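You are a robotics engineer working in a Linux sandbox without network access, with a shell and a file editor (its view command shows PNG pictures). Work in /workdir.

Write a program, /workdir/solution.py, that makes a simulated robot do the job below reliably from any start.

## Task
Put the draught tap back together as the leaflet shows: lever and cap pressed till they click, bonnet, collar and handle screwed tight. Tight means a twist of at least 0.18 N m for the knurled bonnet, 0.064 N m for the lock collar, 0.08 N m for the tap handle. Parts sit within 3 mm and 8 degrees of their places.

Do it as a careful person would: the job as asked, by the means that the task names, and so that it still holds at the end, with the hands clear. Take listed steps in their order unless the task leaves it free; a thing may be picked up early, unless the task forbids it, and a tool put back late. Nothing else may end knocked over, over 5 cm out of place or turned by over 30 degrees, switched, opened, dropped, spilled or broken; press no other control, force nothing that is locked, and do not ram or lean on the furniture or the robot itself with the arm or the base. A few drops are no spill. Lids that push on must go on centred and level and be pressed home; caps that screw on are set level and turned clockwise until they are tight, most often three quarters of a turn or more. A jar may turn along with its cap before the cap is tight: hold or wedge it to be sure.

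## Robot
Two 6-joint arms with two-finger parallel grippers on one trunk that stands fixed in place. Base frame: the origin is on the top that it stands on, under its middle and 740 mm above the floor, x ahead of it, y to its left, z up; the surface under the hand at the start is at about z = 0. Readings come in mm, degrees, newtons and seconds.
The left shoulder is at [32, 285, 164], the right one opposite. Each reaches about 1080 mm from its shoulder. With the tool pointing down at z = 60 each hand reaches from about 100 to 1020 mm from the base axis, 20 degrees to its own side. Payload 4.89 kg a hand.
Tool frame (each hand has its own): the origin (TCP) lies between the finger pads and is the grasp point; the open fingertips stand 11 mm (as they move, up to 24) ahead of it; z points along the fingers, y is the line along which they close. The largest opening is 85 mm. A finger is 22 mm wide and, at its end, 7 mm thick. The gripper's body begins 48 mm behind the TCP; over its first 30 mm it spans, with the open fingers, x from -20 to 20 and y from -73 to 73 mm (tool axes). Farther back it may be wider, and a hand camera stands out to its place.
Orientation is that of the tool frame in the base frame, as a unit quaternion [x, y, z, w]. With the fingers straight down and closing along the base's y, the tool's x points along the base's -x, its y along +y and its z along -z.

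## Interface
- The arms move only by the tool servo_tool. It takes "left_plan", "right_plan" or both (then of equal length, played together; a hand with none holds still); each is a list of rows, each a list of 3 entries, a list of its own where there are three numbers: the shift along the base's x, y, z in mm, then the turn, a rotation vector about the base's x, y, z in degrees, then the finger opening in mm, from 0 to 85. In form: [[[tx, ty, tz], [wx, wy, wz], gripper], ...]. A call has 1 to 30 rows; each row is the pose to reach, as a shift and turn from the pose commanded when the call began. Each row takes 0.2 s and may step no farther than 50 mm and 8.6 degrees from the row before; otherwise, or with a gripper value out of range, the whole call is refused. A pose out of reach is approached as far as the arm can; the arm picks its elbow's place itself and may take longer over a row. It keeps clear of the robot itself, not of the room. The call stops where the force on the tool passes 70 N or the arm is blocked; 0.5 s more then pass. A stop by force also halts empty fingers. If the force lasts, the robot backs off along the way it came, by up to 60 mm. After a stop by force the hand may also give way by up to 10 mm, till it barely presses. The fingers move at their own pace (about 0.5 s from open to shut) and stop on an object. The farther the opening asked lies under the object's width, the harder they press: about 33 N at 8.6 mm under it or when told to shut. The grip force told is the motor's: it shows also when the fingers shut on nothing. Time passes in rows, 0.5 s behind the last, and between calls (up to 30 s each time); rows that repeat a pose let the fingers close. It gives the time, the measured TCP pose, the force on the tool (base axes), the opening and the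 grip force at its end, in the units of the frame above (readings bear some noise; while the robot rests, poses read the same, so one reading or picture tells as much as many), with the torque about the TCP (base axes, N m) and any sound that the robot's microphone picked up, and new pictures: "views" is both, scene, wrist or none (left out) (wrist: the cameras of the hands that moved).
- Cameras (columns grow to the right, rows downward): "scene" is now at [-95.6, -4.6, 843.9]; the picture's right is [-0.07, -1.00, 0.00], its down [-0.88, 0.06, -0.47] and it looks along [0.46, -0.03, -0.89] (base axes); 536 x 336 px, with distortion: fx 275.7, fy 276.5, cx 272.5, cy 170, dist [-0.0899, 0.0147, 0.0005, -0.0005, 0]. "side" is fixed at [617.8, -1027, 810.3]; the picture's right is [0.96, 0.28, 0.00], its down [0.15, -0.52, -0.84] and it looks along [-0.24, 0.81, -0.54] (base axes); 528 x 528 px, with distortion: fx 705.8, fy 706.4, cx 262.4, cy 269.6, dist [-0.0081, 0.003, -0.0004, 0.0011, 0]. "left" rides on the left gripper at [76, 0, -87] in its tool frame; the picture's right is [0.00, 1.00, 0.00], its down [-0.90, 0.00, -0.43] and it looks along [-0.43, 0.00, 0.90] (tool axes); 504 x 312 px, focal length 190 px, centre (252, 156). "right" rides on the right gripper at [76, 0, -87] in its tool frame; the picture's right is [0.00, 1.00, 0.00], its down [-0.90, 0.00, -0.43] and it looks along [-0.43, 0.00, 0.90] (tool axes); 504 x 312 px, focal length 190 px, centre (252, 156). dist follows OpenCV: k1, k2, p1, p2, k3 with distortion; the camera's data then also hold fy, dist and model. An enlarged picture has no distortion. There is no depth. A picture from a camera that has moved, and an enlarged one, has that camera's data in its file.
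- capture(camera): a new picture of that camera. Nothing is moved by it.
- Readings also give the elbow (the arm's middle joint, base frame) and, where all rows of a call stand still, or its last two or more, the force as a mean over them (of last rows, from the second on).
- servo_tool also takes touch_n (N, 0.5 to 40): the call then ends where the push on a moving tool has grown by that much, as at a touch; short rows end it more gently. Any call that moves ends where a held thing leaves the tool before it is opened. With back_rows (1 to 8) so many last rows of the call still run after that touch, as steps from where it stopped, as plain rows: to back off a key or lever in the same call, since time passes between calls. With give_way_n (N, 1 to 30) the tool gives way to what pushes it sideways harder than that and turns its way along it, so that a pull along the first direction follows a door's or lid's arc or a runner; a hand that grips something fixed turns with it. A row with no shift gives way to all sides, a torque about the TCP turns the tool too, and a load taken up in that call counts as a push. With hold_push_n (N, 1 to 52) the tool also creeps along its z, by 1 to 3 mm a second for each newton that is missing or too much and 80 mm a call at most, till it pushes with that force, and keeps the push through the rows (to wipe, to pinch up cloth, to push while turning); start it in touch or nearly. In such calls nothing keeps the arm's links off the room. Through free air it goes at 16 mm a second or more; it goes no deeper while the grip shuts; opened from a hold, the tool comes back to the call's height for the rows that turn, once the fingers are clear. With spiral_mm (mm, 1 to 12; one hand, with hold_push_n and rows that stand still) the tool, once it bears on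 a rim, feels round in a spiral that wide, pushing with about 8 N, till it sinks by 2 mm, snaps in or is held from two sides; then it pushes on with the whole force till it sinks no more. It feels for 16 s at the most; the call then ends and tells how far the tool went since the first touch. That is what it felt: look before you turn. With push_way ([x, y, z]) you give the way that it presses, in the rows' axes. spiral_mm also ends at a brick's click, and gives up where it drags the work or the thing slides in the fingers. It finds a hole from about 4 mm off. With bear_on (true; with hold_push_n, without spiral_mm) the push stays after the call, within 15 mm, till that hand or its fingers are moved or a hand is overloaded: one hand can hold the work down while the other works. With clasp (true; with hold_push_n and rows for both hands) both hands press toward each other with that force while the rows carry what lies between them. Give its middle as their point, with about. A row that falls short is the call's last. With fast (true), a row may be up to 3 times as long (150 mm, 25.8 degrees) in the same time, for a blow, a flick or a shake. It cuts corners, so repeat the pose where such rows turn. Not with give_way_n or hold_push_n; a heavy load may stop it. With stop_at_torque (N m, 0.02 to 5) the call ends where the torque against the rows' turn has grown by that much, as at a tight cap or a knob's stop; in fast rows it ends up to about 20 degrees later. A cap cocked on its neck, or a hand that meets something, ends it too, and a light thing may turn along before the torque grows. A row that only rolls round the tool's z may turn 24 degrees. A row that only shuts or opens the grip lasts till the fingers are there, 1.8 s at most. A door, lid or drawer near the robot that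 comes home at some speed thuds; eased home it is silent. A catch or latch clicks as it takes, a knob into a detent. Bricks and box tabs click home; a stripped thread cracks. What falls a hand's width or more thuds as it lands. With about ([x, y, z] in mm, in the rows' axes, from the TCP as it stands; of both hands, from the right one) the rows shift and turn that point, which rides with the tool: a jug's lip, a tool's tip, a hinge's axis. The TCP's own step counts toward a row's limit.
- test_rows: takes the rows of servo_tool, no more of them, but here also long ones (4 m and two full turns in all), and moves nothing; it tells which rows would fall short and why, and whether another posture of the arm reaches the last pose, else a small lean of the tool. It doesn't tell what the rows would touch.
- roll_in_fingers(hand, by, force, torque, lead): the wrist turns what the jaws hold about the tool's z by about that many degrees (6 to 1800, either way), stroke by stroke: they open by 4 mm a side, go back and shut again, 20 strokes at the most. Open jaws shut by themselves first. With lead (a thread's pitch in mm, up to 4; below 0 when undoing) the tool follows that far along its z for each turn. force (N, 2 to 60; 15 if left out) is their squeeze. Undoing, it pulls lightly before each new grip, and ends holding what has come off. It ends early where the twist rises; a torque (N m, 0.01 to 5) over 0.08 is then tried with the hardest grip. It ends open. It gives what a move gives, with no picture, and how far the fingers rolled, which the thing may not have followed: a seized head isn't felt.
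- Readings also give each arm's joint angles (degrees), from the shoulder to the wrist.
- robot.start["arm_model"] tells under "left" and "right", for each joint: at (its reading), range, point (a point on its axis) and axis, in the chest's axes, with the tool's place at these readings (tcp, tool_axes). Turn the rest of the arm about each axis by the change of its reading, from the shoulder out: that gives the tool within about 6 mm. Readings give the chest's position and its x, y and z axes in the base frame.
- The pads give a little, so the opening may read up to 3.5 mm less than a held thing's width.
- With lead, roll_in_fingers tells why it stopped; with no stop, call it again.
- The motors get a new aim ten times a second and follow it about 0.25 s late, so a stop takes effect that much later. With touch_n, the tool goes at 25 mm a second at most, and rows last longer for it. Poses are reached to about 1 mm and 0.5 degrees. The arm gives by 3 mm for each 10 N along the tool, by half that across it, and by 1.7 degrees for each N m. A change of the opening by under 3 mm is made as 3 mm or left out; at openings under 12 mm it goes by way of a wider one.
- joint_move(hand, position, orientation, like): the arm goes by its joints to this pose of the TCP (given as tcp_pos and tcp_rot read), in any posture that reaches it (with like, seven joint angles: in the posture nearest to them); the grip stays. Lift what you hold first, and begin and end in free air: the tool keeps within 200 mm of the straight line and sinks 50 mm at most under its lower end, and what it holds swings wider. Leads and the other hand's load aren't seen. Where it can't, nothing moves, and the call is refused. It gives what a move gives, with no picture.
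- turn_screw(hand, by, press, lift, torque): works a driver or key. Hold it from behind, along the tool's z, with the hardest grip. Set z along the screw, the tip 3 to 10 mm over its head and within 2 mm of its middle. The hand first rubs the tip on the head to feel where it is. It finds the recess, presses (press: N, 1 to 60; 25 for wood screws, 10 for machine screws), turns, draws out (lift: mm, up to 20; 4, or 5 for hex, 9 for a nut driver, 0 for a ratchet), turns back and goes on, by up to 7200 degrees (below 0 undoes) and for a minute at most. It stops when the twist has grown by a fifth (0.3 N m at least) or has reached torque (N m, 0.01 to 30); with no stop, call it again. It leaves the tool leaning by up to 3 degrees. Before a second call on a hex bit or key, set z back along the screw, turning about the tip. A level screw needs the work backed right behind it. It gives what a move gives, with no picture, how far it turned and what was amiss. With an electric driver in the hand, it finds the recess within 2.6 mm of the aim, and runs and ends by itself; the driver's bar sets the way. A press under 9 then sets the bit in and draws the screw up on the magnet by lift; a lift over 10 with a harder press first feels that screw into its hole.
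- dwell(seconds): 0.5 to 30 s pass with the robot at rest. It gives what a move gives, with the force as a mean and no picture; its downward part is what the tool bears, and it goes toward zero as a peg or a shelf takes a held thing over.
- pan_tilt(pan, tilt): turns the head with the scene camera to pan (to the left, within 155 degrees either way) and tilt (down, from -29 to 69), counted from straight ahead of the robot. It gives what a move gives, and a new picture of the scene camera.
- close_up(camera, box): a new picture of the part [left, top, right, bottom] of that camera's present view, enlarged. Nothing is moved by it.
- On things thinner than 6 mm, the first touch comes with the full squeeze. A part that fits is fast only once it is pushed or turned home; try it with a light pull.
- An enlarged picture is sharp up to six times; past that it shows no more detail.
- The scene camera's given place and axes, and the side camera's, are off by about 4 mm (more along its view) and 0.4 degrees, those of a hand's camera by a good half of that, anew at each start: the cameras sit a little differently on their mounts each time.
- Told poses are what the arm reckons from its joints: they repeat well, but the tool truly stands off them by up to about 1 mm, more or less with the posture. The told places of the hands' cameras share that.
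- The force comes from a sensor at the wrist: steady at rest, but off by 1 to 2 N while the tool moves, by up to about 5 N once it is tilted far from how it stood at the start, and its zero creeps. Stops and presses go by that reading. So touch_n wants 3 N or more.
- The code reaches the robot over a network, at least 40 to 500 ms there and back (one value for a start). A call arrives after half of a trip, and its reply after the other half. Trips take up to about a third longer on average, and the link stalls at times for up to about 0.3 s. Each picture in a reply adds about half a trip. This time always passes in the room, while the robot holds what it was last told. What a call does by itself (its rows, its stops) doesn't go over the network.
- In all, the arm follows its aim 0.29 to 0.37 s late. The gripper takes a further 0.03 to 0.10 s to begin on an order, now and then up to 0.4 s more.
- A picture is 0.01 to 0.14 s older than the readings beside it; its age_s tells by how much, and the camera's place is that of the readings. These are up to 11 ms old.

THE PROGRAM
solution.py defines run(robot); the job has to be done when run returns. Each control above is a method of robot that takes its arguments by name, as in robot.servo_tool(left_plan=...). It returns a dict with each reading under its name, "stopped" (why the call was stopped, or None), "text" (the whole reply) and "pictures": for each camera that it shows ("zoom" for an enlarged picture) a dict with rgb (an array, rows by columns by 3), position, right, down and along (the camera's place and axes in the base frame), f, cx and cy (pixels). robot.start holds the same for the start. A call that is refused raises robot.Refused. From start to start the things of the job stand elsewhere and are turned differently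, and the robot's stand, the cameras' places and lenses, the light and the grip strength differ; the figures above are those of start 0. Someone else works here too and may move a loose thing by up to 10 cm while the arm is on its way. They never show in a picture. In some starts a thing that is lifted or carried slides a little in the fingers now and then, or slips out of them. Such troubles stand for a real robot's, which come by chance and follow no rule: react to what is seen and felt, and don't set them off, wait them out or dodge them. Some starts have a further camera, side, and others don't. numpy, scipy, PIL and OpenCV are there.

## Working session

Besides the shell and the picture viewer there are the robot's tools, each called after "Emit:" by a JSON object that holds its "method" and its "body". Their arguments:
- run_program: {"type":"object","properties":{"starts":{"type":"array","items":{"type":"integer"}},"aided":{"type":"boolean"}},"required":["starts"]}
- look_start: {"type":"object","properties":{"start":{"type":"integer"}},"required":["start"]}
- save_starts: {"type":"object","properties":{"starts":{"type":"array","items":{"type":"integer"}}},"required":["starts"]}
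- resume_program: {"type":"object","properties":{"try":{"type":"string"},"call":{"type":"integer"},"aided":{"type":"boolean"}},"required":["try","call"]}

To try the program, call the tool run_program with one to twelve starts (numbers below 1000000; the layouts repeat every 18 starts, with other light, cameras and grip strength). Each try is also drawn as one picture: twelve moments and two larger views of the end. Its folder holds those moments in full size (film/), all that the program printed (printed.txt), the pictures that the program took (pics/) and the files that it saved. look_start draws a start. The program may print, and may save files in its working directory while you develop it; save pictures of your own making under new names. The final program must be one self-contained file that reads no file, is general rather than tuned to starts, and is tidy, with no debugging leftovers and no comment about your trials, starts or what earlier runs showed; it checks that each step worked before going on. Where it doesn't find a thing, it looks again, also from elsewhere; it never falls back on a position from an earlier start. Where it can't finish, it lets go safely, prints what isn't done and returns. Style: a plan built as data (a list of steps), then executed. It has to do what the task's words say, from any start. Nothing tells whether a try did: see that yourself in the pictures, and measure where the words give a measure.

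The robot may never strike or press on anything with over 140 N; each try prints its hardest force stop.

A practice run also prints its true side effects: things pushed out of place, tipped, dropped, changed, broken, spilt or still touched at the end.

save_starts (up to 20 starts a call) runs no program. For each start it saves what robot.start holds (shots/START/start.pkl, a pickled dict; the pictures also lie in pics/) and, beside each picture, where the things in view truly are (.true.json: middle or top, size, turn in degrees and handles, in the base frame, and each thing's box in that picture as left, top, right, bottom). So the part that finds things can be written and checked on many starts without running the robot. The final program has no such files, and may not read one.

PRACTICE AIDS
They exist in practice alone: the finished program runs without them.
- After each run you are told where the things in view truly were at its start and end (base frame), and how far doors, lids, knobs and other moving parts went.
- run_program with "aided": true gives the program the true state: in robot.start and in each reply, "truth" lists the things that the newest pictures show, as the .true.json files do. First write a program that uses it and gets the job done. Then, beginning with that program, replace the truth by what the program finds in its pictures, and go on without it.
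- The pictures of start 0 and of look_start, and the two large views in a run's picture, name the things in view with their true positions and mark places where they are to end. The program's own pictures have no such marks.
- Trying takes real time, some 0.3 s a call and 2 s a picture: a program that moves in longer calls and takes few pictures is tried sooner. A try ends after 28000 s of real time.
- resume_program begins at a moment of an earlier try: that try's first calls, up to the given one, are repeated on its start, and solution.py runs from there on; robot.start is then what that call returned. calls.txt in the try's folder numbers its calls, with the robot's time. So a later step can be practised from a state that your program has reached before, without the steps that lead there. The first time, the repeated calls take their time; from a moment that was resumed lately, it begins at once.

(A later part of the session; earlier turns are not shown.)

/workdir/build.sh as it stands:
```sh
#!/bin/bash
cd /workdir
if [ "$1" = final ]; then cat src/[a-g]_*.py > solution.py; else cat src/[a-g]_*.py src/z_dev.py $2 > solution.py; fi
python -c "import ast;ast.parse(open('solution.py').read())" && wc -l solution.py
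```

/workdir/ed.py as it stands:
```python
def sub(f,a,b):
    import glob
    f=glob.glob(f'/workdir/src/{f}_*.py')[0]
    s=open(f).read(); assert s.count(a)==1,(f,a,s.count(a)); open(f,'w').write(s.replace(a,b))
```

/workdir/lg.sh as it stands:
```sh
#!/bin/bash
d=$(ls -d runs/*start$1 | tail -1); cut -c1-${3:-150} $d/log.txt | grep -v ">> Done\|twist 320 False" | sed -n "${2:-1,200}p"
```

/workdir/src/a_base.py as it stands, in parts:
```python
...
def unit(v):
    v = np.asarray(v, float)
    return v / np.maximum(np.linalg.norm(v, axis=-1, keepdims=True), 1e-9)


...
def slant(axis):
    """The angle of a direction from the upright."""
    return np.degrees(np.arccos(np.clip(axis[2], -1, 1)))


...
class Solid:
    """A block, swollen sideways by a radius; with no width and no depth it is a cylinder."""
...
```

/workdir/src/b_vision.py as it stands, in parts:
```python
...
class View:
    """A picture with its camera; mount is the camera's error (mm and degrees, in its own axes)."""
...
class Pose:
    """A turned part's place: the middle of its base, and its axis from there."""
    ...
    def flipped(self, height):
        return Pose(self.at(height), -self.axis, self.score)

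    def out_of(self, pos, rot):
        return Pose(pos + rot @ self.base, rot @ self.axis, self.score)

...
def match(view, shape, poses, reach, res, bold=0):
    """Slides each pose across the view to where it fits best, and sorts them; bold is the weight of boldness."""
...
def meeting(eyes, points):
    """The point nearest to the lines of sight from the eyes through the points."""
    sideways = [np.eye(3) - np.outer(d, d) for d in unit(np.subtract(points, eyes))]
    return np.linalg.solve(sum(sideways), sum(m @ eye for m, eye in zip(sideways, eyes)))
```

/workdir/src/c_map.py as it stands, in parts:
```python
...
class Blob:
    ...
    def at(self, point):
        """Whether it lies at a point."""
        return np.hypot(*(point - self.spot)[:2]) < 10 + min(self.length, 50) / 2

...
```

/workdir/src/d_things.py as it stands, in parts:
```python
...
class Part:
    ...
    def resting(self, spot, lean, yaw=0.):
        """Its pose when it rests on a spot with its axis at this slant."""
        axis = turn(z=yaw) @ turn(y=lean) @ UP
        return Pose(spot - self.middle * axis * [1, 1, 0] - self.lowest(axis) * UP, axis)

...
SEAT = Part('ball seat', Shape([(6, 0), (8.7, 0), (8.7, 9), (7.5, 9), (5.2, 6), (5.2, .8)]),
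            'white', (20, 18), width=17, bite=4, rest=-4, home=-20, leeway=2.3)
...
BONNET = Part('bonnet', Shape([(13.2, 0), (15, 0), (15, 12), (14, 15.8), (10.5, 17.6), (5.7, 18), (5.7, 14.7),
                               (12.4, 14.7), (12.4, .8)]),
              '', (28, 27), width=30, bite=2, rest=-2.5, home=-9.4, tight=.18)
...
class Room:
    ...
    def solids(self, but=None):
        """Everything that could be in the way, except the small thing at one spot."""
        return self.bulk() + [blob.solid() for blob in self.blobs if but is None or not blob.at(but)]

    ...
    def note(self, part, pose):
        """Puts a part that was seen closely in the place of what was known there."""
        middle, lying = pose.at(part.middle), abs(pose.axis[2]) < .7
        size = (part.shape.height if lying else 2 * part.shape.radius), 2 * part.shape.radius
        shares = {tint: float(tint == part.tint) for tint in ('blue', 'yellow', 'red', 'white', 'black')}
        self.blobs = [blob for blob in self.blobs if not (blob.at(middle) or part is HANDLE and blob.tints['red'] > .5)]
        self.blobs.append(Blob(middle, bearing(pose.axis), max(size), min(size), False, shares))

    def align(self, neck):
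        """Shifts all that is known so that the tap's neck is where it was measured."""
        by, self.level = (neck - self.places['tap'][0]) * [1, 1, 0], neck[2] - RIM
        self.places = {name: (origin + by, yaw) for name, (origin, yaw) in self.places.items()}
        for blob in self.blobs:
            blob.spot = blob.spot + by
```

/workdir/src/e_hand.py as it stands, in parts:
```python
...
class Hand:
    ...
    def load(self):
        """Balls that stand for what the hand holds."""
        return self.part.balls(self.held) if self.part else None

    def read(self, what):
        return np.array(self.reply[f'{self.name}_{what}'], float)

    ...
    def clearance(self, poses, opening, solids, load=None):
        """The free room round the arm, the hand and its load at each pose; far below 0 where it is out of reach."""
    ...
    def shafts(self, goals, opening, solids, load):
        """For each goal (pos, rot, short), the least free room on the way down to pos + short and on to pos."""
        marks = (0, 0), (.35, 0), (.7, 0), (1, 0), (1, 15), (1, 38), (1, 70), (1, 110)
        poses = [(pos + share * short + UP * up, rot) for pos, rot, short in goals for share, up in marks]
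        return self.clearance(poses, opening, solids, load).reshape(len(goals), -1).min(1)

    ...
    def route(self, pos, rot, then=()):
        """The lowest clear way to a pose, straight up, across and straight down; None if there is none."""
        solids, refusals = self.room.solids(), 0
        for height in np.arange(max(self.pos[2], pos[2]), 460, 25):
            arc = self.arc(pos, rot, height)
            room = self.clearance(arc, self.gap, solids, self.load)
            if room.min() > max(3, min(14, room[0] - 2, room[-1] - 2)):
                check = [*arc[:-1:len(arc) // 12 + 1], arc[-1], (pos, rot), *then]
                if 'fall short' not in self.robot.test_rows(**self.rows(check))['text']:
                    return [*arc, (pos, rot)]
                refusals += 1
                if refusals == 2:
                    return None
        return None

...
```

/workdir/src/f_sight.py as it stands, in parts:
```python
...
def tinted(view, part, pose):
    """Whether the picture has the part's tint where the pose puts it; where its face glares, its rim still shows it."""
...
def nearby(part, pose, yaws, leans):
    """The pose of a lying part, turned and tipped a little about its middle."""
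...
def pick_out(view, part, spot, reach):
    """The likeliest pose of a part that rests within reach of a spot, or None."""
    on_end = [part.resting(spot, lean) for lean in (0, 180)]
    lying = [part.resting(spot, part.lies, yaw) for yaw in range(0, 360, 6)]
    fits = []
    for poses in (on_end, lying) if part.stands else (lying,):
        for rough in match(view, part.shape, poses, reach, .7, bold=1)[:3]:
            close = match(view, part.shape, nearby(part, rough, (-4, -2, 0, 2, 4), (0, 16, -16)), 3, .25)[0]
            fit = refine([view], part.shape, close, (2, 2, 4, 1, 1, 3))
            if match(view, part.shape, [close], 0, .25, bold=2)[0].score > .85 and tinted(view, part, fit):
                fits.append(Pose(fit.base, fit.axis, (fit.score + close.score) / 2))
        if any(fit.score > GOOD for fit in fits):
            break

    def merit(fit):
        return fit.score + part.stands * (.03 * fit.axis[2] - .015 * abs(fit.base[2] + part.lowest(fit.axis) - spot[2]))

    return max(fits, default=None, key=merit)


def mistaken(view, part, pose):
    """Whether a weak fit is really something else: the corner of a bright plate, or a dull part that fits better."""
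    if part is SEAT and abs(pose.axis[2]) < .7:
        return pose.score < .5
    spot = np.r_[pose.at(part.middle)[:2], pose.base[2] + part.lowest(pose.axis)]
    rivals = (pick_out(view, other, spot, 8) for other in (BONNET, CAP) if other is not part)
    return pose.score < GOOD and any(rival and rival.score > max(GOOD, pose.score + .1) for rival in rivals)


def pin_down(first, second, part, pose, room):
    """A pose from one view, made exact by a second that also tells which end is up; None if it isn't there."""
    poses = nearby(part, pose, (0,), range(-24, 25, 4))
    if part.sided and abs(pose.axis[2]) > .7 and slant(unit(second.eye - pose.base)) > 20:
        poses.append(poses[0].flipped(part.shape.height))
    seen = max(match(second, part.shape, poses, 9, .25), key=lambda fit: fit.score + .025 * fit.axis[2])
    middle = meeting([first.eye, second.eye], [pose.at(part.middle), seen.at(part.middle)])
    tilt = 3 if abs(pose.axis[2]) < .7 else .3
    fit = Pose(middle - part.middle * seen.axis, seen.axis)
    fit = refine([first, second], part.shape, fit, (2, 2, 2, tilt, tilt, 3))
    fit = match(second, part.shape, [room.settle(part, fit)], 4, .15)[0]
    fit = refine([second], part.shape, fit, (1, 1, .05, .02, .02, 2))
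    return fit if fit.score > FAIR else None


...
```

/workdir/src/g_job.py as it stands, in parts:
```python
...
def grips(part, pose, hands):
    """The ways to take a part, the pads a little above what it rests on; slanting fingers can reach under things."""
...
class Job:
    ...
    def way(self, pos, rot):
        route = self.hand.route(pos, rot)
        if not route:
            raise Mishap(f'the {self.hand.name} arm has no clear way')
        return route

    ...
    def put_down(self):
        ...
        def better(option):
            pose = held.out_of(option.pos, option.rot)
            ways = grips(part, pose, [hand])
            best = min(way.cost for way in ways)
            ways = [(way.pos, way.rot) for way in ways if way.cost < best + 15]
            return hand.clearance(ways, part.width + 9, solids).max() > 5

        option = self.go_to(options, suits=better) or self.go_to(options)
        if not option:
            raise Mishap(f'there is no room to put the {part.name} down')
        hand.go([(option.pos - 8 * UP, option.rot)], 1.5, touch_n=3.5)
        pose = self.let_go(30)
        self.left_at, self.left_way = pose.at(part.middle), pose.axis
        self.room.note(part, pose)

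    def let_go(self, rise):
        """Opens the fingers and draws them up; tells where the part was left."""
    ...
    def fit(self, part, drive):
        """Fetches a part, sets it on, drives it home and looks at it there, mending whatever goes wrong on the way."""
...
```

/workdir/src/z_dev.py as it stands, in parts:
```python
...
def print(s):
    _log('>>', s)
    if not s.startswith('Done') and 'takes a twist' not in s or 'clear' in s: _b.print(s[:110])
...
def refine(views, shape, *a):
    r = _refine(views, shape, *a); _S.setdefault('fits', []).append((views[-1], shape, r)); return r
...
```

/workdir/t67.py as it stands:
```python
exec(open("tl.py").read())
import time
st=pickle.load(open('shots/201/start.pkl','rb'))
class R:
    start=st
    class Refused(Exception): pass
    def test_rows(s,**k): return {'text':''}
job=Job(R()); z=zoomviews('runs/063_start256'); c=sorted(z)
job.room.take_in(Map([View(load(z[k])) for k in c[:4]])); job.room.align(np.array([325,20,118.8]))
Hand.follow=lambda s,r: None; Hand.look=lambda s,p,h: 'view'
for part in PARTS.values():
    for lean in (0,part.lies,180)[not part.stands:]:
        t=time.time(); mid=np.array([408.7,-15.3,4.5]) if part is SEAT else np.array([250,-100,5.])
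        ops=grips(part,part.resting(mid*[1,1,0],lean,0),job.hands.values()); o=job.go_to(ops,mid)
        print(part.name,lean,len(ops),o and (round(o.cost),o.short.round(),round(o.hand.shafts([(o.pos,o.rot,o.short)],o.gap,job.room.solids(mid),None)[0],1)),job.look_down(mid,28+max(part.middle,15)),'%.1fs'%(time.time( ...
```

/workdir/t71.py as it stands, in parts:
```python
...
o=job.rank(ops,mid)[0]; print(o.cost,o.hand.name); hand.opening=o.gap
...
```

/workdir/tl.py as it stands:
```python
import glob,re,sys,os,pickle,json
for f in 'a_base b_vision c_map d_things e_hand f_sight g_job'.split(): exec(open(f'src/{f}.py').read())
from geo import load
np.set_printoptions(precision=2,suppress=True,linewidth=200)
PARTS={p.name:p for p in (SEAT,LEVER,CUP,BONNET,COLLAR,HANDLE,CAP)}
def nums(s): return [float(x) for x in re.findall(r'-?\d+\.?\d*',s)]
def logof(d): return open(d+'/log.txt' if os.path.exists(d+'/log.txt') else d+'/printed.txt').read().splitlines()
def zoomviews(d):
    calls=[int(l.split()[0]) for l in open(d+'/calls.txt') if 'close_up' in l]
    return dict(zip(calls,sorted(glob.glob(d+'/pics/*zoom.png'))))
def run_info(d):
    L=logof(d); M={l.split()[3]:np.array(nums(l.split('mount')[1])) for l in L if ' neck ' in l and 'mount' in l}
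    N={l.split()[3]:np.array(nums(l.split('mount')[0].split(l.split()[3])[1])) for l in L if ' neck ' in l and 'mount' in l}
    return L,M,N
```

```bash
cd /workdir && cat > t73.py <<'E'
exec(open('tl.py').read())
from multiprocessing import Pool
jobs=[]
for d in sorted(glob.glob('runs/0[4-6][0-9]_*')):
    if not os.path.exists(d+'/log.txt'): continue
    L=logof(d); z=None; part=None
    for i,l in enumerate(L):
        m=re.search(r'pick_out ([a-z ]+) \[.*\] (\d+) mid (\[.*\]) slant ([\d.]+)',l)
        if m and m.group(2)!='8': part=m.group(1); c1=int(l[1:].split()[0]); s1=float(m.group(4))
        m=re.search(r'pin_down mid (\[.*\]) slant ([\d.]+).*score ([\d.]+)',l)
        if m and part in ('ball seat','bonnet','cap') and (float(m.group(2))<10 or float(m.group(2))>170) and any('took' in k for k in L[i+1:i+3]):
            z=z or zoomviews(d); c=int(l[1:].split()[0])
            if c in z and c1 in z: jobs.append((d,part,z[c1],z[c],nums(m.group(1)),float(m.group(2))>90,s1))
def f(j):
    d,name,f1,f2,mid,down,s1=j; part=PARTS[name]; out=[]
    for fn in (f1,f2):
        v=View(load(fn)); sc=[]; rf=[]
        for lean in (0,180):
            p=part.resting(np.array([*mid[:2],mid[2]-part.middle]),lean)
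            m=match(v,part.shape,[p],9,.25)[0]; sc.append(m.score); rf.append(refine([v],part.shape,m,(1,1,2,.3,.3,2)).score)
        out+=[slant(unit(v.eye-p.base)),sc[0]-sc[1],rf[0]-rf[1]]
    return (d,name,down,s1,*out)
with Pool(os.cpu_count()) as P: R=P.map(f,jobs)
pickle.dump(R,open('t73.pkl','wb'))
for name in ('ball seat','bonnet','cap'):
    r=[x for x in R if x[1]==name]
    up=np.array([x[4:] for x in r if not x[2]])
    print(name,len(r),'upright: first margins (match, refine) low',np.sort(up[:,1])[:4],np.sort(up[:,2])[:4],'second',np.sort(up[:,4])[:4],np.sort(up[:,5])[:4])
    for x in r:
        if x[2] or x[7]<20 or x[3]>90: print('  ',x[0][5:],'down' if x[2] else 'up',x[3],np.array(x[4:]))
E
nproc; time python t73.py
```

```text
2
ball seat 265 upright: first margins (match, refine) low [-0.09 -0.06 -0.05 -0.03] [-0.14 -0.11 -0.09 -0.  ] second [-0.26 -0.23 -0.21 -0.1 ] [-0.24 -0.21 -0.14 -0.12]
   040_start74 down 178.3 [ 4.82 -0.11 -0.2  67.45 -0.11 -0.06]
   041_start54 down 3.9 [ 4.11 -0.09 -0.   31.69 -0.25 -0.13]
   041_start54 down 3.9 [ 4.29 -0.1   0.   67.38 -0.12 -0.19]
   041_start59 down 179.7 [ 4.8  -0.08 -0.18  7.22 -0.1  -0.31]
   041_start61 down 4.8 [ 4.39 -0.11 -0.02 32.33 -0.26 -0.1 ]
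   041_start61 down 4.8 [ 4.25 -0.11 -0.02 67.34 -0.09 -0.13]
   041_start61 down 4.7 [ 4.69 -0.09 -0.01 32.2  -0.25 -0.1 ]
   041_start61 down 4.7 [ 4.68 -0.11 -0.    7.41 -0.11 -0.19]
   041_start74 down 178.6 [ 4.47 -0.11 -0.22  7.46 -0.12 -0.25]
   044_start59 up 0.2 [4.8  0.1  0.14 6.49 0.11 0.23]
   044_start61 down 5.2 [ 4.55 -0.11 -0.01 32.41 -0.25 -0.08]
   044_start61 down 5.2 [ 4.36 -0.11 -0.01 67.69 -0.08 -0.14]
   044_start64 down 4.2 [ 4.36 -0.07 -0.02 31.67 -0.21 -0.09]
   044_start64 down 4.2 [ 4.33 -0.07 -0.02 67.31 -0.07 -0.19]
   044_start87 down 5.0 [ 4.41 -0.04 -0.08 43.66 -0.19 -0.09]
   044_start87 down 5.0 [ 4.87 -0.04 -0.08  7.43 -0.04 -0.33]
   045_start60 down 179.3 [ 4.36 -0.11 -0.2  66.85 -0.12 -0.12]
   045_start61 down 3.8 [ 4.21 -0.1  -0.02 32.43 -0.25 -0.09]
   045_start61 down 3.8 [ 4.   -0.1  -0.03 67.43 -0.1  -0.1 ]
   045_start61 down 4.9 [ 4.64 -0.1   0.   31.97 -0.26 -0.12]
   045_start61 down 4.9 [ 4.53 -0.1   0.   66.95 -0.09 -0.1 ]
   045_start61 down 5.4 [ 4.87 -0.1  -0.02 32.19 -0.25 -0.14]
   045_start61 down 5.4 [ 4.85 -0.1  -0.01 67.13 -0.1  -0.09]
   045_start62 down 4.1 [ 4.8  -0.06 -0.09 32.11 -0.19 -0.15]
   045_start62 down 4.1 [ 4.78 -0.07 -0.09  6.7  -0.1  -0.24]
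   046_start94 up 0.3 [4.21 0.09 0.12 6.57 0.12 0.21]
   047_start107 up 0.5 [4.75 0.09 0.02 6.56 0.1  0.16]
   048_start109 down 174.9 [ 4.74 -0.1  -0.02  6.64 -0.08 -0.24]
   048_start109 down 176.5 [ 4.8  -0.11 -0.05  6.53 -0.09 -0.22]
   048_start112 up 0.9 [3.31 0.15 0.12 6.23 0.13 0.21]
   048_start112 down 2.4 [ 6.18 -0.04 -0.01 31.66 -0.22 -0.14]
   048_start112 down 2.4 [ 6.26 -0.06 -0.01  6.78 -0.08 -0.29]
   048_start115 up 1.2 [4.51 0.12 0.19 6.32 0.11 0.22]
   048_start117 down 175.4 [ 4.65 -0.1  -0.19  7.08 -0.08 -0.33]
   048_start121 down 175.2 [ 4.75 -0.11 -0.11 67.   -0.12 -0.09]
   048_start68 up 0.9 [4.52 0.08 0.11 6.57 0.09 0.26]
   055_start57 up 1.2 [4.82 0.1  0.17 7.37 0.08 0.27]
   057_start215 up 0.4 [4.59 0.06 0.13 6.44 0.03 0.23]
   057_start220 up 0.2 [3.2  0.12 0.17 6.18 0.13 0.25]
   059_start220 up 0.3 [3.31 0.12 0.16 6.36 0.12 0.27]
   060_start233 up 0.4 [4.82 0.1  0.1  6.6  0.11 0.18]
   061_start238 up 0.6 [3.18 0.16 0.16 6.1  0.13 0.24]
   065_start241 up 1.3 [29.17  0.17  0.23 19.77  0.12  0.25]
   066_start244 up 1.0 [30.74  0.09  0.28 19.89  0.13  0.29]
   066_start256 up 0.1 [3.67 0.14 0.14 7.27 0.13 0.3 ]
   067_start241 up 0.1 [34.09  0.17  0.3  19.61  0.08  0.24]
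   069_start273 down 179.6 [ 5.27 -0.04 -0.02  6.24  0.    0.08]
   069_start274 up 0.4 [2.75 0.11 0.18 6.13 0.12 0.23]
bonnet 183 upright: first margins (match, refine) low [-0.13 -0.09 -0.04  0.03] [-0.24 -0.03  0.02  0.02] second [-0.1  -0.09 -0.07  0.04] [-0.18 -0.14 -0.13 -0.02]
   040_start85 down 178.9 [ 4.95  0.   -0.13 65.62 -0.08 -0.1 ]
   041_start54 up 0.3 [3.97 0.11 0.17 6.03 0.19 0.25]
   041_start74 down 179.7 [13.39 -0.11 -0.16  7.28 -0.04  0.07]
   041_start87 down 179.7 [ 4.11 -0.13 -0.05 65.94 -0.07 -0.08]
   044_start56 down 178.5 [10.34 -0.11 -0.12 66.13 -0.14 -0.07]
   044_start59 down 1.2 [ 8.06 -0.12 -0.15 31.46 -0.08 -0.14]
   044_start59 down 1.2 [ 7.96 -0.14 -0.15  7.56 -0.08 -0.1 ]
   044_start64 up 0.2 [4.42 0.22 0.16 6.19 0.13 0.23]
   045_start55 down 0.5 [11.79 -0.02 -0.08 33.33 -0.12 -0.12]
   045_start55 down 0.5 [11.71 -0.03 -0.06 65.41 -0.09 -0.1 ]
   045_start62 down 179.4 [14.64 -0.08 -0.24  6.64 -0.13 -0.27]
   045_start64 up 0.5 [3.99 0.18 0.17 6.81 0.13 0.23]
   045_start68 down 0.2 [11.42 -0.05  0.17 31.   -0.1   0.04]
   045_start68 down 0.2 [11.48 -0.05  0.18  7.09 -0.01  0.03]
   047_start100 up 0.2 [6.37 0.25 0.2  6.63 0.15 0.26]
   048_start109 down 2.0 [11.66  0.    0.03 31.62 -0.1  -0.15]
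   048_start109 down 2.0 [11.58  0.01  0.01 65.71 -0.16 -0.2 ]
   048_start109 down 179.3 [ 5.34 -0.12 -0.11  6.37 -0.12 -0.17]
   048_start112 down 2.9 [ 9.   -0.11 -0.07 32.11 -0.13 -0.06]
   048_start112 down 2.9 [ 8.86 -0.12 -0.08 65.66  0.   -0.15]
   048_start112 down 179.9 [ 4.57 -0.09 -0.21  6.82 -0.11 -0.29]
   048_start115 down 179.9 [ 8.14 -0.07 -0.16  6.41 -0.05 -0.23]
   048_start117 down 179.7 [ 4.04 -0.09 -0.18  6.77 -0.06 -0.13]
   048_start121 down 179.3 [ 4.27 -0.1  -0.12  6.51 -0.06 -0.23]
   048_start57 down 179.0 [13.14 -0.11 -0.2   6.78 -0.11 -0.28]
   048_start68 down 178.6 [ 6.92 -0.09 -0.29  6.47 -0.1  -0.24]
   060_start226 up 0.7 [6.38 0.18 0.15 5.9  0.12 0.19]
   061_start244 up 0.8 [4.72 0.21 0.22 6.35 0.12 0.11]
cap 122 upright: first margins (match, refine) low [-0.04  0.07  0.14  0.14] [-0.22  0.12  0.19  0.21] second [-0.11  0.06  0.06  0.06] [-0.19 -0.05 -0.04 -0.04]
   044_start54 down 178.2 [10.1  -0.04 -0.26 68.87 -0.18 -0.43]
   044_start56 down 176.7 [ 9.53 -0.1  -0.24  7.76 -0.04 -0.23]
   045_start55 down 176.8 [ 8.08 -0.04 -0.33 68.59 -0.14 -0.37]
   045_start61 down 4.6 [ 4.38 -0.03 -0.29 32.54 -0.16 -0.13]
   045_start61 down 4.6 [ 4.49 -0.03 -0.29 69.01 -0.17 -0.43]
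   045_start64 down 179.8 [ 2.15 -0.16 -0.23  7.06 -0.12 -0.2 ]
   048_start112 down 178.3 [10.52 -0.04 -0.24 68.23 -0.15 -0.36]
   048_start121 down 178.7 [10.24 -0.08 -0.22 69.04 -0.22 -0.48]
real	1m9.670s
user	2m1.390s
sys	0m10.527s
```

```bash
cd /workdir && python - <<'E'
import pickle,numpy as np
np.set_printoptions(precision=2,suppress=True)
R=pickle.load(open('t73.pkl','rb'))
for x in R:
    if not x[2] and (x[8]<.05 or x[8]+x[9]<.08): print(x[0][5:],x[1],np.array(x[4:]))
for name in ('ball seat','bonnet','cap'):
    up=np.array([x[4:] for x in R if x[1]==name and not x[2] and x[7]>20]); print(name,np.percentile(up[:,4],[2,10,50]),np.percentile(up[:,4]+up[:,5],[2,10,50]))
E
```

```text
040_start72 ball seat [ 4.43 -0.06 -0.11 32.02 -0.23 -0.12]
040_start72 bonnet [ 5.37 -0.09 -0.24 32.93 -0.1  -0.18]
040_start72 cap [ 7.2  -0.04 -0.22 33.13 -0.11 -0.19]
040_start77 ball seat [ 4.99 -0.09 -0.14 31.95 -0.26 -0.14]
040_start85 ball seat [ 4.75 -0.05 -0.   31.92 -0.21 -0.24]
040_start87 ball seat [ 4.   -0.03 -0.09 31.33 -0.1  -0.21]
040_start87 bonnet [ 4.64 -0.13 -0.03 32.16 -0.09 -0.13]
045_start68 bonnet [ 4.85  0.03  0.02 32.37  0.04 -0.02]
045_start68 bonnet [ 5.2   0.04  0.03 32.39  0.05  0.  ]
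048_start117 bonnet [ 8.22 -0.04  0.02 31.87 -0.07 -0.14]
057_start215 ball seat [4.59 0.06 0.13 6.44 0.03 0.23]
057_start215 cap [ 4.76  0.33  0.39 31.89  0.11 -0.04]
060_start224 cap [ 4.48  0.35  0.5  32.03  0.06 -0.04]
069_start274 cap [ 4.91  0.32  0.33 31.64  0.06 -0.05]
ball seat [0.06 0.12 0.21] [0.26 0.37 0.5 ]
bonnet [0.04 0.17 0.24] [0.02 0.38 0.52]
cap [0.06 0.11 0.18] [0.04 0.26 0.36]
```

```bash
cd /workdir && python - <<'E'
from ed import sub
sub('f','''            if match(view, part.shape, [close], 0, .25, bold=2)[0].score > .85 and tinted(view, part, fit):
                fits.append(Pose(fit.base, fit.axis, (fit.score + close.score) / 2))
''','''            fit.score = (fit.score + close.score) / 2
            stands_out = fit.score > .55 or match(view, part.shape, [close], 0, .25, bold=2)[0].score > .85
            if stands_out and tinted(view, part, fit):
                fits.append(fit)
''')
sub('f','''    """Whether a weak fit is really something else: the corner of a bright plate, or a dull part that fits better."""
    if part is SEAT and abs(pose.axis[2]) < .7:
        return pose.score < .5
''','''    """Whether a weak fit is really something else: a bright plate's corner, a peg, or a dull part that fits better."""
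    if part is SEAT and abs(pose.axis[2]) < .7:
        return pose.score < .5
    if part is BONNET and pose.score < .25:
        return True
''')
sub('f','''    poses = nearby(part, pose, (0,), range(-24, 25, 4))
    if part.sided and abs(pose.axis[2]) > .7 and slant(unit(second.eye - pose.base)) > 20:
        poses.append(poses[0].flipped(part.shape.height))
    seen = max(match(second, part.shape, poses, 9, .25), key=lambda fit: fit.score + .025 * fit.axis[2])
    middle = meeting([first.eye, second.eye], [pose.at(part.middle), seen.at(part.middle)])
    tilt = 3 if abs(pose.axis[2]) < .7 else .3
''','''    poses, on_end = nearby(part, pose, (0,), range(-24, 25, 4)), abs(pose.axis[2]) > .7
    if on_end and part.sided and (part is SEAT or slant(unit(second.eye - pose.base)) > 20):
        poses.append(poses[0].flipped(part.shape.height))

    def merit(fit):
        fine = refine([second], part.shape, fit, (1, 1, 2, .3, .3, 2)).score if on_end and part is SEAT else 0
        return fit.score + fine + .025 * fit.axis[2]

    seen = max(match(second, part.shape, poses, 9, .25), key=merit)
    middle = meeting([first.eye, second.eye], [pose.at(part.middle), seen.at(part.middle)])
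    tilt = .3 if on_end else 3
''')
sub('e','''        solids, refusals = self.room.solids(), 0
        for height in np.arange(max(self.pos[2], pos[2]), 460, 25):
            arc = self.arc(pos, rot, height)
            room = self.clearance(arc, self.gap, solids, self.load)
            if room.min() > max(3, min(14, room[0] - 2, room[-1] - 2)):
''','''        solids, refusals = self.room.solids(), 0
        own = self.clearance(self.arc(pos, rot, 300), self.gap, []).min()
        for height in np.arange(max(self.pos[2], pos[2]), 460, 25):
            arc = self.arc(pos, rot, height)
            room = self.clearance(arc, self.gap, solids, self.load)
            if room.min() > max(3, min(14, room[0] - 2, room[-1] - 2, own - 2)):
''')
E
grep -n "bumps" src/*.py
cat > t74.py <<'E'
exec(open('tl.py').read())
from multiprocessing import Pool
jobs=[]
for d in sorted(glob.glob('runs/0[4-6][0-9]_*')):
    if not os.path.exists(d+'/log.txt') or int(d[5:8])<47: continue
    z=None
    for l in logof(d):
        m=re.search(r'pick_out ([a-z ]+) (\[.*\]) (\d+) None',l)
        if m and m.group(3)!='8':
            z=z or zoomviews(d); c=int(l[1:].split()[0])
            if c in z: jobs.append((z[c],m.group(1),np.array(nums(m.group(2))),int(m.group(3))))
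print(len(jobs),flush=True)
def f(j):
    p=pick_out(View(load(j[0])),PARTS[j[1]],j[2],j[3])
    if p and p.score>.5: print(j,p.at(PARTS[j[1]].middle),slant(p.axis),p.score,flush=True)
with Pool(2) as P: P.map(f,jobs)
E
time OMP_NUM_THREADS=1 python t74.py
```

```text
src/d_things.py:94:        self.places, self.blobs, self.stack, self.bumps, self.level, self.far = {}, [], [], [], 0., 0.
src/e_hand.py:224:        self.room.bumps.append(Solid(end[0][0] * [1, 1, 0], (0, 0, 20), 40))
src/g_job.py:324:        room = np.min([solid.distance(spots + 8 * UP) for solid in solids + self.room.bumps], axis=0)
291
('runs/069_start273/pics/093_zoom.png', 'ball seat', array([379.95, 280.4 ,  -0.3 ]), 28) [380.29 281.42  10.25] 91.37843213522552 0.6389274669048814
('runs/067_start241/pics/556_zoom.png', 'cap', array([324.92,  20.24,   7.7 ]), 28) [317.3   24.64  14.28] 1.0274825421213738 0.6563851011169364
('runs/067_start244/pics/098_zoom.png', 'ball seat', array([275.97, 119.98,   8.  ]), 28) [262.49 122.85  13.84] 0.5313052652749399 0.5719062252808464
real	2m26.900s
user	4m44.240s
sys	0m5.685s
```

```bash
cd /workdir && python - <<'E'
from ed import sub
sub('d','''self.places, self.blobs, self.stack, self.bumps, self.level, self.far = {}, [], [], [], 0., 0.''',
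'''self.places, self.blobs, self.stack, self.avoided, self.level, self.far = {}, [], [], [], 0., 0.''')
sub('d','''    def align(self, neck):''','''    def avoid(self, point):
        """Marks a spot as a poor one for putting things down."""
        self.avoided.append(Solid(point * [1, 1, 0], (0, 0, 20), 40))

    def align(self, neck):''')
sub('e','''        self.room.bumps.append(Solid(end[0][0] * [1, 1, 0], (0, 0, 20), 40))''','''        self.room.avoid(end[0][0])''')
sub('g','''solids + self.room.bumps]''','''solids + self.room.avoided]''')
sub('g','''            pose = held.out_of(option.pos, option.rot)
            ways = grips(part, pose, [hand])
            best = min(way.cost for way in ways)
            ways = [(way.pos, way.rot) for way in ways if way.cost < best + 15]
            return hand.clearance(ways, part.width + 9, solids).max() > 5
''','''            ways = grips(part, held.out_of(option.pos, option.rot), [hand])
            best = min(way.cost for way in ways)
            ways = [(way.pos, way.rot, way.short) for way in ways if way.cost < best + 15]
            return hand.shafts(ways, part.width + 9, solids, None).max() > 8
''')
sub('g','''        self.left_at, self.left_way = pose.at(part.middle), pose.axis
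        self.room.note(part, pose)
''','''        self.left_at, self.left_way = pose.at(part.middle), pose.axis
        self.room.note(part, pose)
        self.room.avoid(self.left_at)
''')
E
grep -n bumps x_*.py t6*.py; cat x_lever.py x_drop.py; python t71.py | tail -3; cat >> t71.py <<'E'
r=hand.route(o.pos+o.short,o.rot); print('route',r and len(r))
E
python t71.py | tail -1
```

```text
_fit = Job.fit
def _fit2(s, part, drive):
    _fit(s, part, drive)
    if part is LEVER: raise Mishap('end of test')
Job.fit = _fit2
_method(Job, 'regrip', lambda s, r, p, *a: _log('  regrip', _st(s.hand)))
_ls = Job.let_go
def _ls2(s, rise):
    r = _ls(s, rise)
    if np.hypot(*(s.hand.pos - s.hand.neck)[:2]) < 60:
        s.hand.look(s.hand.neck + UP * 10, 30); _log('  let go; lever', _truth(LEVER))
    return r
Job.let_go = _ls2

_fit = Job.fit
def _fit2(job, part, drive):
    rng = _S.setdefault('rng', np.random.default_rng(int(job.robot.start['right_tcp_pos'][0] * 10)))
    if part is not LEVER:
      with suppress(Slip):
        job.left_at = None
        job.fetch(part); hand = job.hand
        spots = np.array([(x, y, 0.) for x in range(160, 420, 30) for y in range(-320, 321, 40) if y * hand.side > -60 and np.hypot(x - 32, abs(y) - 285) > 300])
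        room = np.min([s.distance(spots + 8 * UP) for s in job.room.solids()], axis=0)
        pitch = rng.choice([55, -55]); opts = [Option(-r, hand, s + UP * rng.uniform(70, 100), aim(y, pitch), hand.gap) for s, r in zip(spots, room) if r > 60 for y in range(0, 360, 45)]
        job.go_to(opts); hand.part = hand.held = None; hand.fingers(50); hand.shift(40 * UP)
        job.robot.dwell(seconds=3); job.robot.capture(camera=hand.name)
        _log('dropped', part.name, pitch, hand.pos.round(), _truth(part)); _b.print('dropped', part.name, _truth(part) and _truth(part)[1])
        job.room.blobs.append(Blob(hand.pos * [1, 1, 0] + 9 * UP, 0, *part.looks, False, {t: float(t == part.tint) for t in ('blue', 'yellow', 'red', 'white', 'black')}))
    _fit(job, part, drive)
Job.fit = _fit2
342 [72. 73. 74. 75. 75. 76. 77. 78. 78. 79. 79. 79. 79. 79. 78. 78. 77. 77. 76. 75. 74. 73. 71. 70. 69. 67. 66. 64. 62. 55. 48. 42. 35. 28. 21. 15. 10.  8. 10. 15.]
392 [72. 73. 74. 75. 75. 76. 77. 78. 78. 79. 79. 79. 79. 79. 78. 78. 77. 77. 76. 75. 74. 73. 71. 70. 69. 67. 66. 63. 56. 49. 43. 37. 32. 26. 21. 15. 10.  8. 10. 15.]
442 [72. 73. 74. 75. 75. 76. 77. 78. 78. 79. 79. 79. 79. 79. 78. 78. 77. 77. 76. 75. 74. 73. 71. 70. 69. 67. 62. 55. 48. 42. 36. 31. 27. 23. 19. 15. 10.  8. 10. 15.]
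route 41
```

```bash
cd /workdir && python - <<'E'
from ed import sub
sub('e','''        own = self.clearance(self.arc(pos, rot, 300), self.gap, []).min()
''','')
sub('e','''            room = self.clearance(arc, self.gap, solids, self.load)
            if room.min() > max(3, min(14, room[0] - 2, room[-1] - 2, own - 2)):
''','''            room, to_itself = (self.clearance(arc, self.gap, things, self.load) for things in (solids, []))
            if (room > np.clip(np.minimum(to_itself, min(room[0], room[-1])) - 2, 3, 14)).all():
''')
sub('g','''solids, None).max() > 8''','''solids, None).max() > 5''')
E
python t71.py | tail -1; python t67.py; ./build.sh dev x_drop.py
```

```text
route 41
ball seat 0 2400 (1116, array([ 0.,  0., 17.]), np.float64(1.5)) view 2.0s
ball seat 90.0 192 (2039, array([ 0.,  0., 29.]), np.float64(4.3)) view 0.3s
ball seat 180 1248 (2231, array([ 0.,  0., 29.]), np.float64(1.5)) view 1.0s
ball lever 97 416 (61, array([ 0.,  0., 27.]), np.float64(18.4)) view 0.5s
ball lever 180 0 None view 0.2s
bearing cup 0 2400 (17, array([ 0.,  0., 16.]), np.float64(45.1)) view 1.9s
bearing cup 90.0 192 (1062, array([ 0.,  0., 29.]), np.float64(29.6)) view 0.3s
bearing cup 180 1248 (2062, array([ 0.,  0., 29.]), np.float64(16.7)) view 0.9s
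bonnet 0 2400 (30, array([ 0.,  0., 28.]), np.float64(42.8)) view 2.0s
bonnet 90.0 192 (1075, array([ 0.,  0., 42.]), np.float64(29.5)) view 0.3s
bonnet 180 1248 (2075, array([ 0.,  0., 42.]), np.float64(16.1)) view 1.0s
lock collar 0 2400 (20, array([ 0.,  0., 19.]), np.float64(42.6)) view 2.1s
lock collar 90.0 192 (1065, array([ 0.,  0., 32.]), np.float64(29.6)) view 0.3s
lock collar 180 1248 (2065, array([ 0.,  0., 32.]), np.float64(16.5)) view 1.1s
handle 0 1632 (23, array([ 0.,  0., 53.]), np.float64(63.3)) view 1.2s
handle 87.5 256 (1068, array([ 0.,  0., 35.]), np.float64(29.6)) view 0.3s
handle 180 864 (2068, array([ 0.,  0., 35.]), np.float64(41.7)) view 0.6s
cap 0 2400 (24, array([ 0.,  0., 27.]), np.float64(44.6)) view 2.0s
cap 90.0 192 (1069, array([ 0.,  0., 36.]), np.float64(29.5)) view 0.3s
cap 180 1248 (2069, array([ 0.,  0., 36.]), np.float64(16.4)) view 1.0s
1622 solution.py
```

Emit:
{"method": "run_program", "body": {"starts": [273,274,279,261,262,263], "aided": true}}

```text
start 273: the program ran to its end; ended at 433 s after 285 calls; force stops 0; side effects: none; picture: runs/070_start273/film.png
truly, at the start (base frame, mm): ball seat middle [179.0, 209.0, 5.0], turned 141.0 degrees; bearing cup middle [188.0, -27.0, 5.0], turned -35.0 degrees; ball lever middle [264.0, 142.0, 6.0], turned -87.0 degrees; knurled bonnet middle [-30.0, 160.0, 9.0], turned 137.0 degrees; lock collar middle [324.0, 216.0, 5.0], turned -63.0 degrees; tap handle middle [214.0, -172.0, 58.0], turned -72.0 degrees; handle cap middle [49.0, -115.0, 10.0], turned -50.0 degrees; tap leaflet middle [524.0, 142.0, 133.0], turned -94.0 degrees; drying board middle [203.0, -139.0, 14.0], turned -72.0 degrees
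truly, at the end (base frame, mm): ball seat middle [341.0, 320.0, 5.0], turned -94.0 degrees; bearing cup middle [188.0, -27.0, 5.0], turned -35.0 degrees; ball lever middle [264.0, 142.0, 6.0], turned -87.0 degrees; knurled bonnet middle [-30.0, 160.0, 9.0], turned 137.0 degrees; lock collar middle [324.0, 216.0, 5.0], turned -63.0 degrees; tap handle middle [214.0, -172.0, 58.0], turned -72.0 degrees; handle cap middle [49.0, -115.0, 10.0], turned -50.0 degrees; tap leaflet middle [524.0, 142.0, 133.0], turned -94.0 degrees
ball seat: the ball seat is no longer as it was seen; looking again
dropped ball seat 180
ball seat: the left arm was held up on its way; looking again
Stopped: the ball seat cannot be found within reach. Not done: drop in the ball seat; press in the ball lever;

start 274: the program ran to its end; ended at 1004 s after 572 calls; force stops 0; side effects: none; picture: runs/070_start274/film.png
truly, at the start (base frame, mm): ball seat middle [409.0, -15.0, 5.0], turned 137.0 degrees; bearing cup middle [451.0, -60.0, 5.0], turned 111.0 degrees; ball lever middle [419.0, 155.0, 6.0], turned 123.0 degrees; knurled bonnet middle [131.0, 135.0, 9.0], turned 56.0 degrees; lock collar middle [318.0, 186.0, 5.0], turned 80.0 degrees; tap handle middle [410.0, -197.0, 58.0], turned -100.0 degrees; handle cap middle [223.0, 62.0, 10.0], turned -129.0 degrees; tap leaflet middle [609.0, 48.0, 133.0], turned -80.0 degrees; drying board middle [415.0, -162.0, 14.0], turned -100.0 degrees
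truly, at the end (base frame, mm): ball seat middle [325.0, 20.0, 103.0], turned 14.0 degrees; bearing cup middle [325.0, 20.0, 119.0], turned 82.0 degrees; ball lever middle [325.0, 20.0, 122.0], turned 6.0 degrees; knurled bonnet middle [325.0, 20.0, 118.0], turned -118.0 degrees; lock collar middle [325.0, 20.0, 134.0], turned -166.0 degrees; tap handle middle [325.0, 20.0, 186.0], turned 36.0 degrees; handle cap middle [325.0, 20.0, 236.0], turned -43.0 degrees
dropped bearing cup 180
dropped bonnet 180
dropped lock collar 0
dropped handle 88
handle: the handle is no longer as it was seen; looking again
dropped cap 0
Done: move the hands clear.

start 279: the program ran to its end; ended at 1489 s after 746 calls; force stops 0; side effects: none; picture: runs/070_start279/film.png
truly, at the start (base frame, mm): ball seat middle [310.0, -151.0, 5.0], turned -109.0 degrees; bearing cup middle [180.0, -105.0, 5.0], turned 61.0 degrees; ball lever middle [293.0, -61.0, 12.0], turned -143.0 degrees; knurled bonnet middle [435.0, 139.0, 9.0], turned -13.0 degrees; lock collar middle [435.0, 70.0, 5.0], turned -21.0 degrees; tap handle middle [464.0, -246.0, 58.0], turned -60.0 degrees; handle cap middle [189.0, 67.0, 10.0], turned -48.0 degrees; tap leaflet middle [617.0, 118.0, 133.0], turned -94.0 degrees; drying board middle [446.0, -215.0, 14.0], turned -60.0 degrees
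truly, at the end (base frame, mm): ball seat middle [325.0, -30.0, 103.0], turned 111.0 degrees; bearing cup middle [325.0, -30.0, 119.0], turned -24.0 degrees; ball lever middle [325.0, -30.0, 122.0], turned -64.0 degrees; knurled bonnet middle [325.0, -30.0, 118.0], turned -47.0 degrees; lock collar middle [325.0, -30.0, 134.0], turned -30.0 degrees; tap handle middle [325.0, -30.0, 186.0], turned -23.0 degrees; handle cap middle [325.0, -30.0, 236.0], turned 16.0 degrees; drying board middle [446.0, -215.0, 14.0], turned -60.0 degrees
dropped ball seat 0
dropped bearing cup 90
dropped bonnet 180
dropped lock collar 90
lock collar: the lock collar's thread did not take, so it may be upside down; trying again
dropped handle 88
dropped cap 180
Done: move the hands clear.

start 261: the program ran to its end; ended at 1389 s after 637 calls; force stops 0; side effects: none; picture: runs/070_start261/film.png
truly, at the start (base frame, mm): ball seat middle [310.0, -151.0, 5.0], turned -109.0 degrees; bearing cup middle [180.0, -105.0, 5.0], turned 61.0 degrees; ball lever middle [293.0, -61.0, 12.0], turned -142.0 degrees; knurled bonnet middle [435.0, 139.0, 9.0], turned -13.0 degrees; lock collar middle [435.0, 71.0, 5.0], turned -21.0 degrees; tap handle middle [464.0, -245.0, 58.0], turned -60.0 degrees; handle cap middle [189.0, 67.0, 10.0], turned -48.0 degrees; tap leaflet middle [617.0, 119.0, 133.0], turned -94.0 degrees; drying board middle [446.0, -215.0, 14.0], turned -60.0 degrees
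truly, at the end (base frame, mm): ball seat middle [325.0, -30.0, 103.0], turned 112.0 degrees; bearing cup middle [325.0, -30.0, 119.0], turned -55.0 degrees; ball lever middle [325.0, -30.0, 122.0], turned -24.0 degrees; knurled bonnet middle [325.0, -30.0, 118.0], turned 152.0 degrees; lock collar middle [325.0, -30.0, 134.0], turned -38.0 degrees; tap handle middle [325.0, -30.0, 186.0], turned 166.0 degrees; handle cap middle [325.0, -30.0, 236.0], turned -62.0 degrees; drying board middle [446.0, -215.0, 14.0], turned -60.0 degrees
dropped ball seat 0
bearing cup: the bearing cup is no longer as it was seen; looking again
dropped bearing cup 180
dropped bonnet 180
dropped lock collar 0
dropped handle 88
dropped cap 0
Done: move the hands clear.

start 262: the program ran to its end; ended at 1188 s after 624 calls; force stops 0; side effects: none; picture: runs/070_start262/film.png
truly, at the start (base frame, mm): ball seat middle [185.0, 97.0, 5.0], turned 29.0 degrees; bearing cup middle [236.0, 2.0, 5.0], turned 174.0 degrees; ball lever middle [357.0, 8.0, 6.0], turned -51.0 degrees; knurled bonnet middle [76.0, 230.0, 9.0], turned 130.0 degrees; lock collar middle [216.0, 315.0, 5.0], turned 55.0 degrees; tap handle middle [357.0, -122.0, 58.0], turned -85.0 degrees; handle cap middle [255.0, -214.0, 10.0], turned -61.0 degrees; tap leaflet middle [541.0, 234.0, 133.0], turned -106.0 degrees; drying board middle [354.0, -87.0, 14.0], turned -85.0 degrees
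truly, at the end (base frame, mm): ball seat middle [275.0, 120.0, 103.0], turned 13.0 degrees; bearing cup middle [275.0, 120.0, 119.0], turned 89.0 degrees; ball lever middle [275.0, 120.0, 122.0], turned -135.0 degrees; knurled bonnet middle [275.0, 120.0, 118.0], turned -1.0 degrees; lock collar middle [275.0, 120.0, 134.0], turned 77.0 degrees; tap handle middle [275.0, 120.0, 186.0], turned 16.0 degrees; handle cap middle [275.0, 120.0, 236.0], turned -104.0 degrees; tap leaflet middle [544.0, 231.0, 133.0], turned -105.0 degrees
dropped ball seat 0
dropped bearing cup 0
dropped bonnet 180
dropped lock collar 180
lock collar: the lock collar's thread did not take, so it may be upside down; trying again
dropped handle 88
dropped cap 90
Done: move the hands clear.

start 263: the program ran to its end; ended at 1382 s after 817 calls; force stops 0; side effects: none; picture: runs/070_start263/film.png
truly, at the start (base frame, mm): ball seat middle [223.0, 290.0, 5.0], turned 17.0 degrees; bearing cup middle [311.0, -306.0, 5.0], turned 108.0 degrees; ball lever middle [366.0, 22.0, 6.0], turned 29.0 degrees; knurled bonnet middle [411.0, 155.0, 9.0], turned 113.0 degrees; lock collar middle [411.0, 100.0, 5.0], turned 171.0 degrees; tap handle middle [307.0, -167.0, 58.0], turned -96.0 degrees; handle cap middle [407.0, -45.0, 10.0], turned 101.0 degrees; tap leaflet middle [581.0, 112.0, 133.0], turned -85.0 degrees; drying board middle [310.0, -132.0, 14.0], turned -96.0 degrees
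truly, at the end (base frame, mm): ball seat middle [275.0, 70.0, 103.0], turned -68.0 degrees; bearing cup middle [275.0, 70.0, 119.0], turned -149.0 degrees; ball lever middle [275.0, 70.0, 122.0], turned -164.0 degrees; knurled bonnet middle [275.0, 70.0, 118.0], turned -117.0 degrees; lock collar middle [275.0, 70.0, 134.0], turned 90.0 degrees; tap handle middle [275.0, 70.0, 186.0], turned -29.0 degrees; handle cap middle [275.0, 70.0, 236.0], turned -9.0 degrees; tap leaflet middle [581.0, 112.0, 133.0], turned -85.0 degrees
ball seat: the right arm was held up on its way; looking again
dropped ball seat 180
dropped bearing cup 180
dropped bonnet 180
bonnet: it slipped out of the fingers; looking for it
bonnet: it slipped out of the fingers; looking for it
bonnet: it slipped out of the fingers; looking for it
dropped lock collar 180
lock collar: the lock collar's thread did not take, so it may be upside down; trying again
dropped handle 88
Done: move the hands clear.
```

```bash
cd /workdir && ./lg.sh 273 1,60 200 | grep -v "fall short"; echo; ./lg.sh 263 1,22 260;  echo; grep -n "!" runs/070_start262/log.txt | grep -v heard | cut -c1-220
```

```text
[9 t7] survey {'leaflet': (array([434.5, 152.5]), np.int64(-4)), 'tap': (array([224.5,  70.5]), np.int64(0)), 'board': (array([ 204.5, -137.5]), np.int64(109))} 7
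[31 t47] neck left [224.64  70.19 119.  ] mount [ 2.64 -0.1   0.5  -0.08  0.06  0.2 ]
[54 t80] neck right [224.99  70.16 118.8 ] mount [-0.73 -0.39  2.39 -0.08  0.02 -0.03]
[60 t92] pick_out ball seat [177.6 208.6  -0.5] 28 mid [178.04 209.83   9.71] slant 180.0 yaw 37 score 0.48
[62 t96]    grip cost 2062 room 25.0
[63 t96] pin_down None
[63 t96] >> ball seat: the ball seat is no longer as it was seen; looking again
[66 t100] pick_out ball seat [178.04 209.83  -0.5 ] 28 None
[71 t109] pick_out ball seat [ 204.99 -137.84    9.5 ] 62 None
[76 t119] scan [177.6 208.6   9. ] 8
[79 t123] pick_out ball seat [115.51 240.22  -0.5 ] 28 mid [115.29 240.35   6.34] slant 0.3 yaw -72 score 0.63
[81 t128]    grip cost 1047 room 30.5
[82 t128] pin_down mid [115.3  240.12   4.6 ] slant 0.0 yaw 120 score 0.65
[86 t134] took left yaw -60 lean 30 [-7.79 -0.   27.63] F [-1.6  2.3 -1.4] Tz -0.04 w 17.1 gf 41.9
[93 t145] dropped ball seat -55 [340. 320. 119.] (array([341., 320.,   5.]), 180, -94.0)
[96 t150] pick_out ball seat [340.03 319.85  -0.5 ] 28 None
[102 t163] pick_out ball seat [ 204.99 -137.84    9.5 ] 62 None
[107 t172] scan [340.03 319.85   9.  ] 8
[110 t176] pick_out ball seat [248.49  70.16   7.5 ] 62 mid [289.89  27.51  28.29] slant 78.8 yaw 0 score 0.51
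[114 t187] >> ball seat: the left arm was held up on its way; looking again
[117 t191] pick_out ball seat [289.89  27.51   7.5 ] 28 None
[120 t194] pick_out ball seat [289.89  27.51   7.5 ] 28 None
[123 t197] scan [289.89  27.51  28.29] 9
[126 t201] pick_out ball seat [258.27 140.76  -0.5 ] 28 None
[129 t205] scan [258.27 140.76   9.  ] 9
[132 t207] scan [334.99  70.16   0.  ] 9
[135 t211] pick_out ball seat [324.72 212.72  -0.5 ] 28 None
[138 t215] scan [324.72 212.72   9.  ] 9
[142 t223] pick_out ball seat [224.99  70.16   7.5 ] 35 None
[149 t229] survey {'leaflet': (array([434.99, 152.16]), np.int64(-4)), 'tap': (array([224.99,  70.16]), np.int64(0)), 'board': (array([ 204.99, -137.84]), np.int64(109))} 9
[152 t234] scan [170. 290.   0.] 9
[157 t242] scan [ 170. -290.    0.] 9
[160 t245] scan [120.   0.   0.] 9
[166 t256] scan [ 20. 150.   0.] 10
[173 t268] scan [  20. -150.    0.] 12
[179 t277] scan [400. 280.   0.] 12
[182 t282] pick_out ball seat [275.49 141.97  -0.5 ] 28 None
[185 t286] scan [275.49 141.97   9.  ] 12
[190 t293] scan [ 400. -280.    0.] 12
[193 t296] scan [280.   0.   0.] 12
[198 t304] scan [260. 460.   0.] 12
[203 t310] scan [ 260. -460.    0.] 12
[208 t317] scan [580. 440.   0.] 12
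[213 t323] scan [ 580. -440.    0.] 12
[220 t327] survey {'leaflet': (array([434.99, 152.16]), np.int64(-4)), 'tap': (array([224.99,  70.16]), np.int64(0)), 'board': (array([ 204.99, -137.84]), np.int64(109))} 12
[224 t335] pick_out ball seat [-30.8  160.84  -0.5 ] 28 None
[231 t350] pick_out ball seat [  50.23 -114.99   -0.5 ] 28 None
[239 t363] pick_out ball seat [-107.84   25.59   -0.5 ] 28 None

[9 t7] survey {'leaflet': (array([486.5, 112.5]), np.int64(5)), 'tap': (array([270.5,  74.5]), np.int64(0)), 'board': (array([ 308.5, -125.5]), np.int64(85))} 6
[31 t46] neck left [274.71  69.81 118.2 ] mount [ 2.53  1.67 -9.56 -0.3   0.19 -0.17]
[55 t79] neck right [274.38  69.64 118.4 ] mount [ 0.58  0.85  2.63 -0.07 -0.05  0.02]
[58 t82] pick_out ball seat [ 312.38 -130.36    9.1 ] 62 None
[61 t86] pick_out ball seat [297.88  69.64   7.1 ] 62 mid [341.01  26.94  16.96] slant 88.0 yaw 178 score 0.51
[65 t96] >> ball seat: the right arm was held up on its way; looking again
[69 t106] pick_out ball seat [341.01  26.94   7.1 ] 28 None
[72 t109] pick_out ball seat [341.01  26.94   7.1 ] 28 None
[75 t113] scan [341.01  26.94  16.96] 7
[81 t124] pick_out ball seat [409.86 145.75  -0.9 ] 28 None
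[84 t128] scan [409.86 145.75   9.  ] 7
[87 t130] scan [384.38  69.64   0.  ] 7
[91 t138] pick_out ball seat [274.38  69.64   7.1 ] 35 None
[98 t144] survey {'leaflet': (array([490.38, 107.64]), np.int64(5)), 'tap': (array([274.38,  69.64]), np.int64(0)), 'board': (array([ 312.38, -130.36]), np.int64(85))} 6
[101 t149] scan [170. 290.   0.] 7
[104 t152] pick_out ball seat [223.4  290.23  -0.9 ] 28 mid [222.28 289.96   5.59] slant 0.5 yaw -167 score 0.67
[106 t159]    grip cost 1032 room 18.8
[107 t159] pin_down mid [222.9  289.97   4.21] slant 0.0 yaw 147 score 0.64
[111 t164] took left yaw -45 lean 15 [-6.99  0.   26.49] F [-1.1 -0.4  0.8] Tz -0.03 w 17.3 gf 31.2
[118 t176] dropped ball seat -55 [340. 320. 111.] (array([341., 255.,   5.]), 180, 29.0)
[121 t181] pick_out ball seat [339.79 320.03  -0.9 ] 28 None
[127 t194] pick_out ball seat [ 312.38 -130.36    9.1 ] 62 None
```

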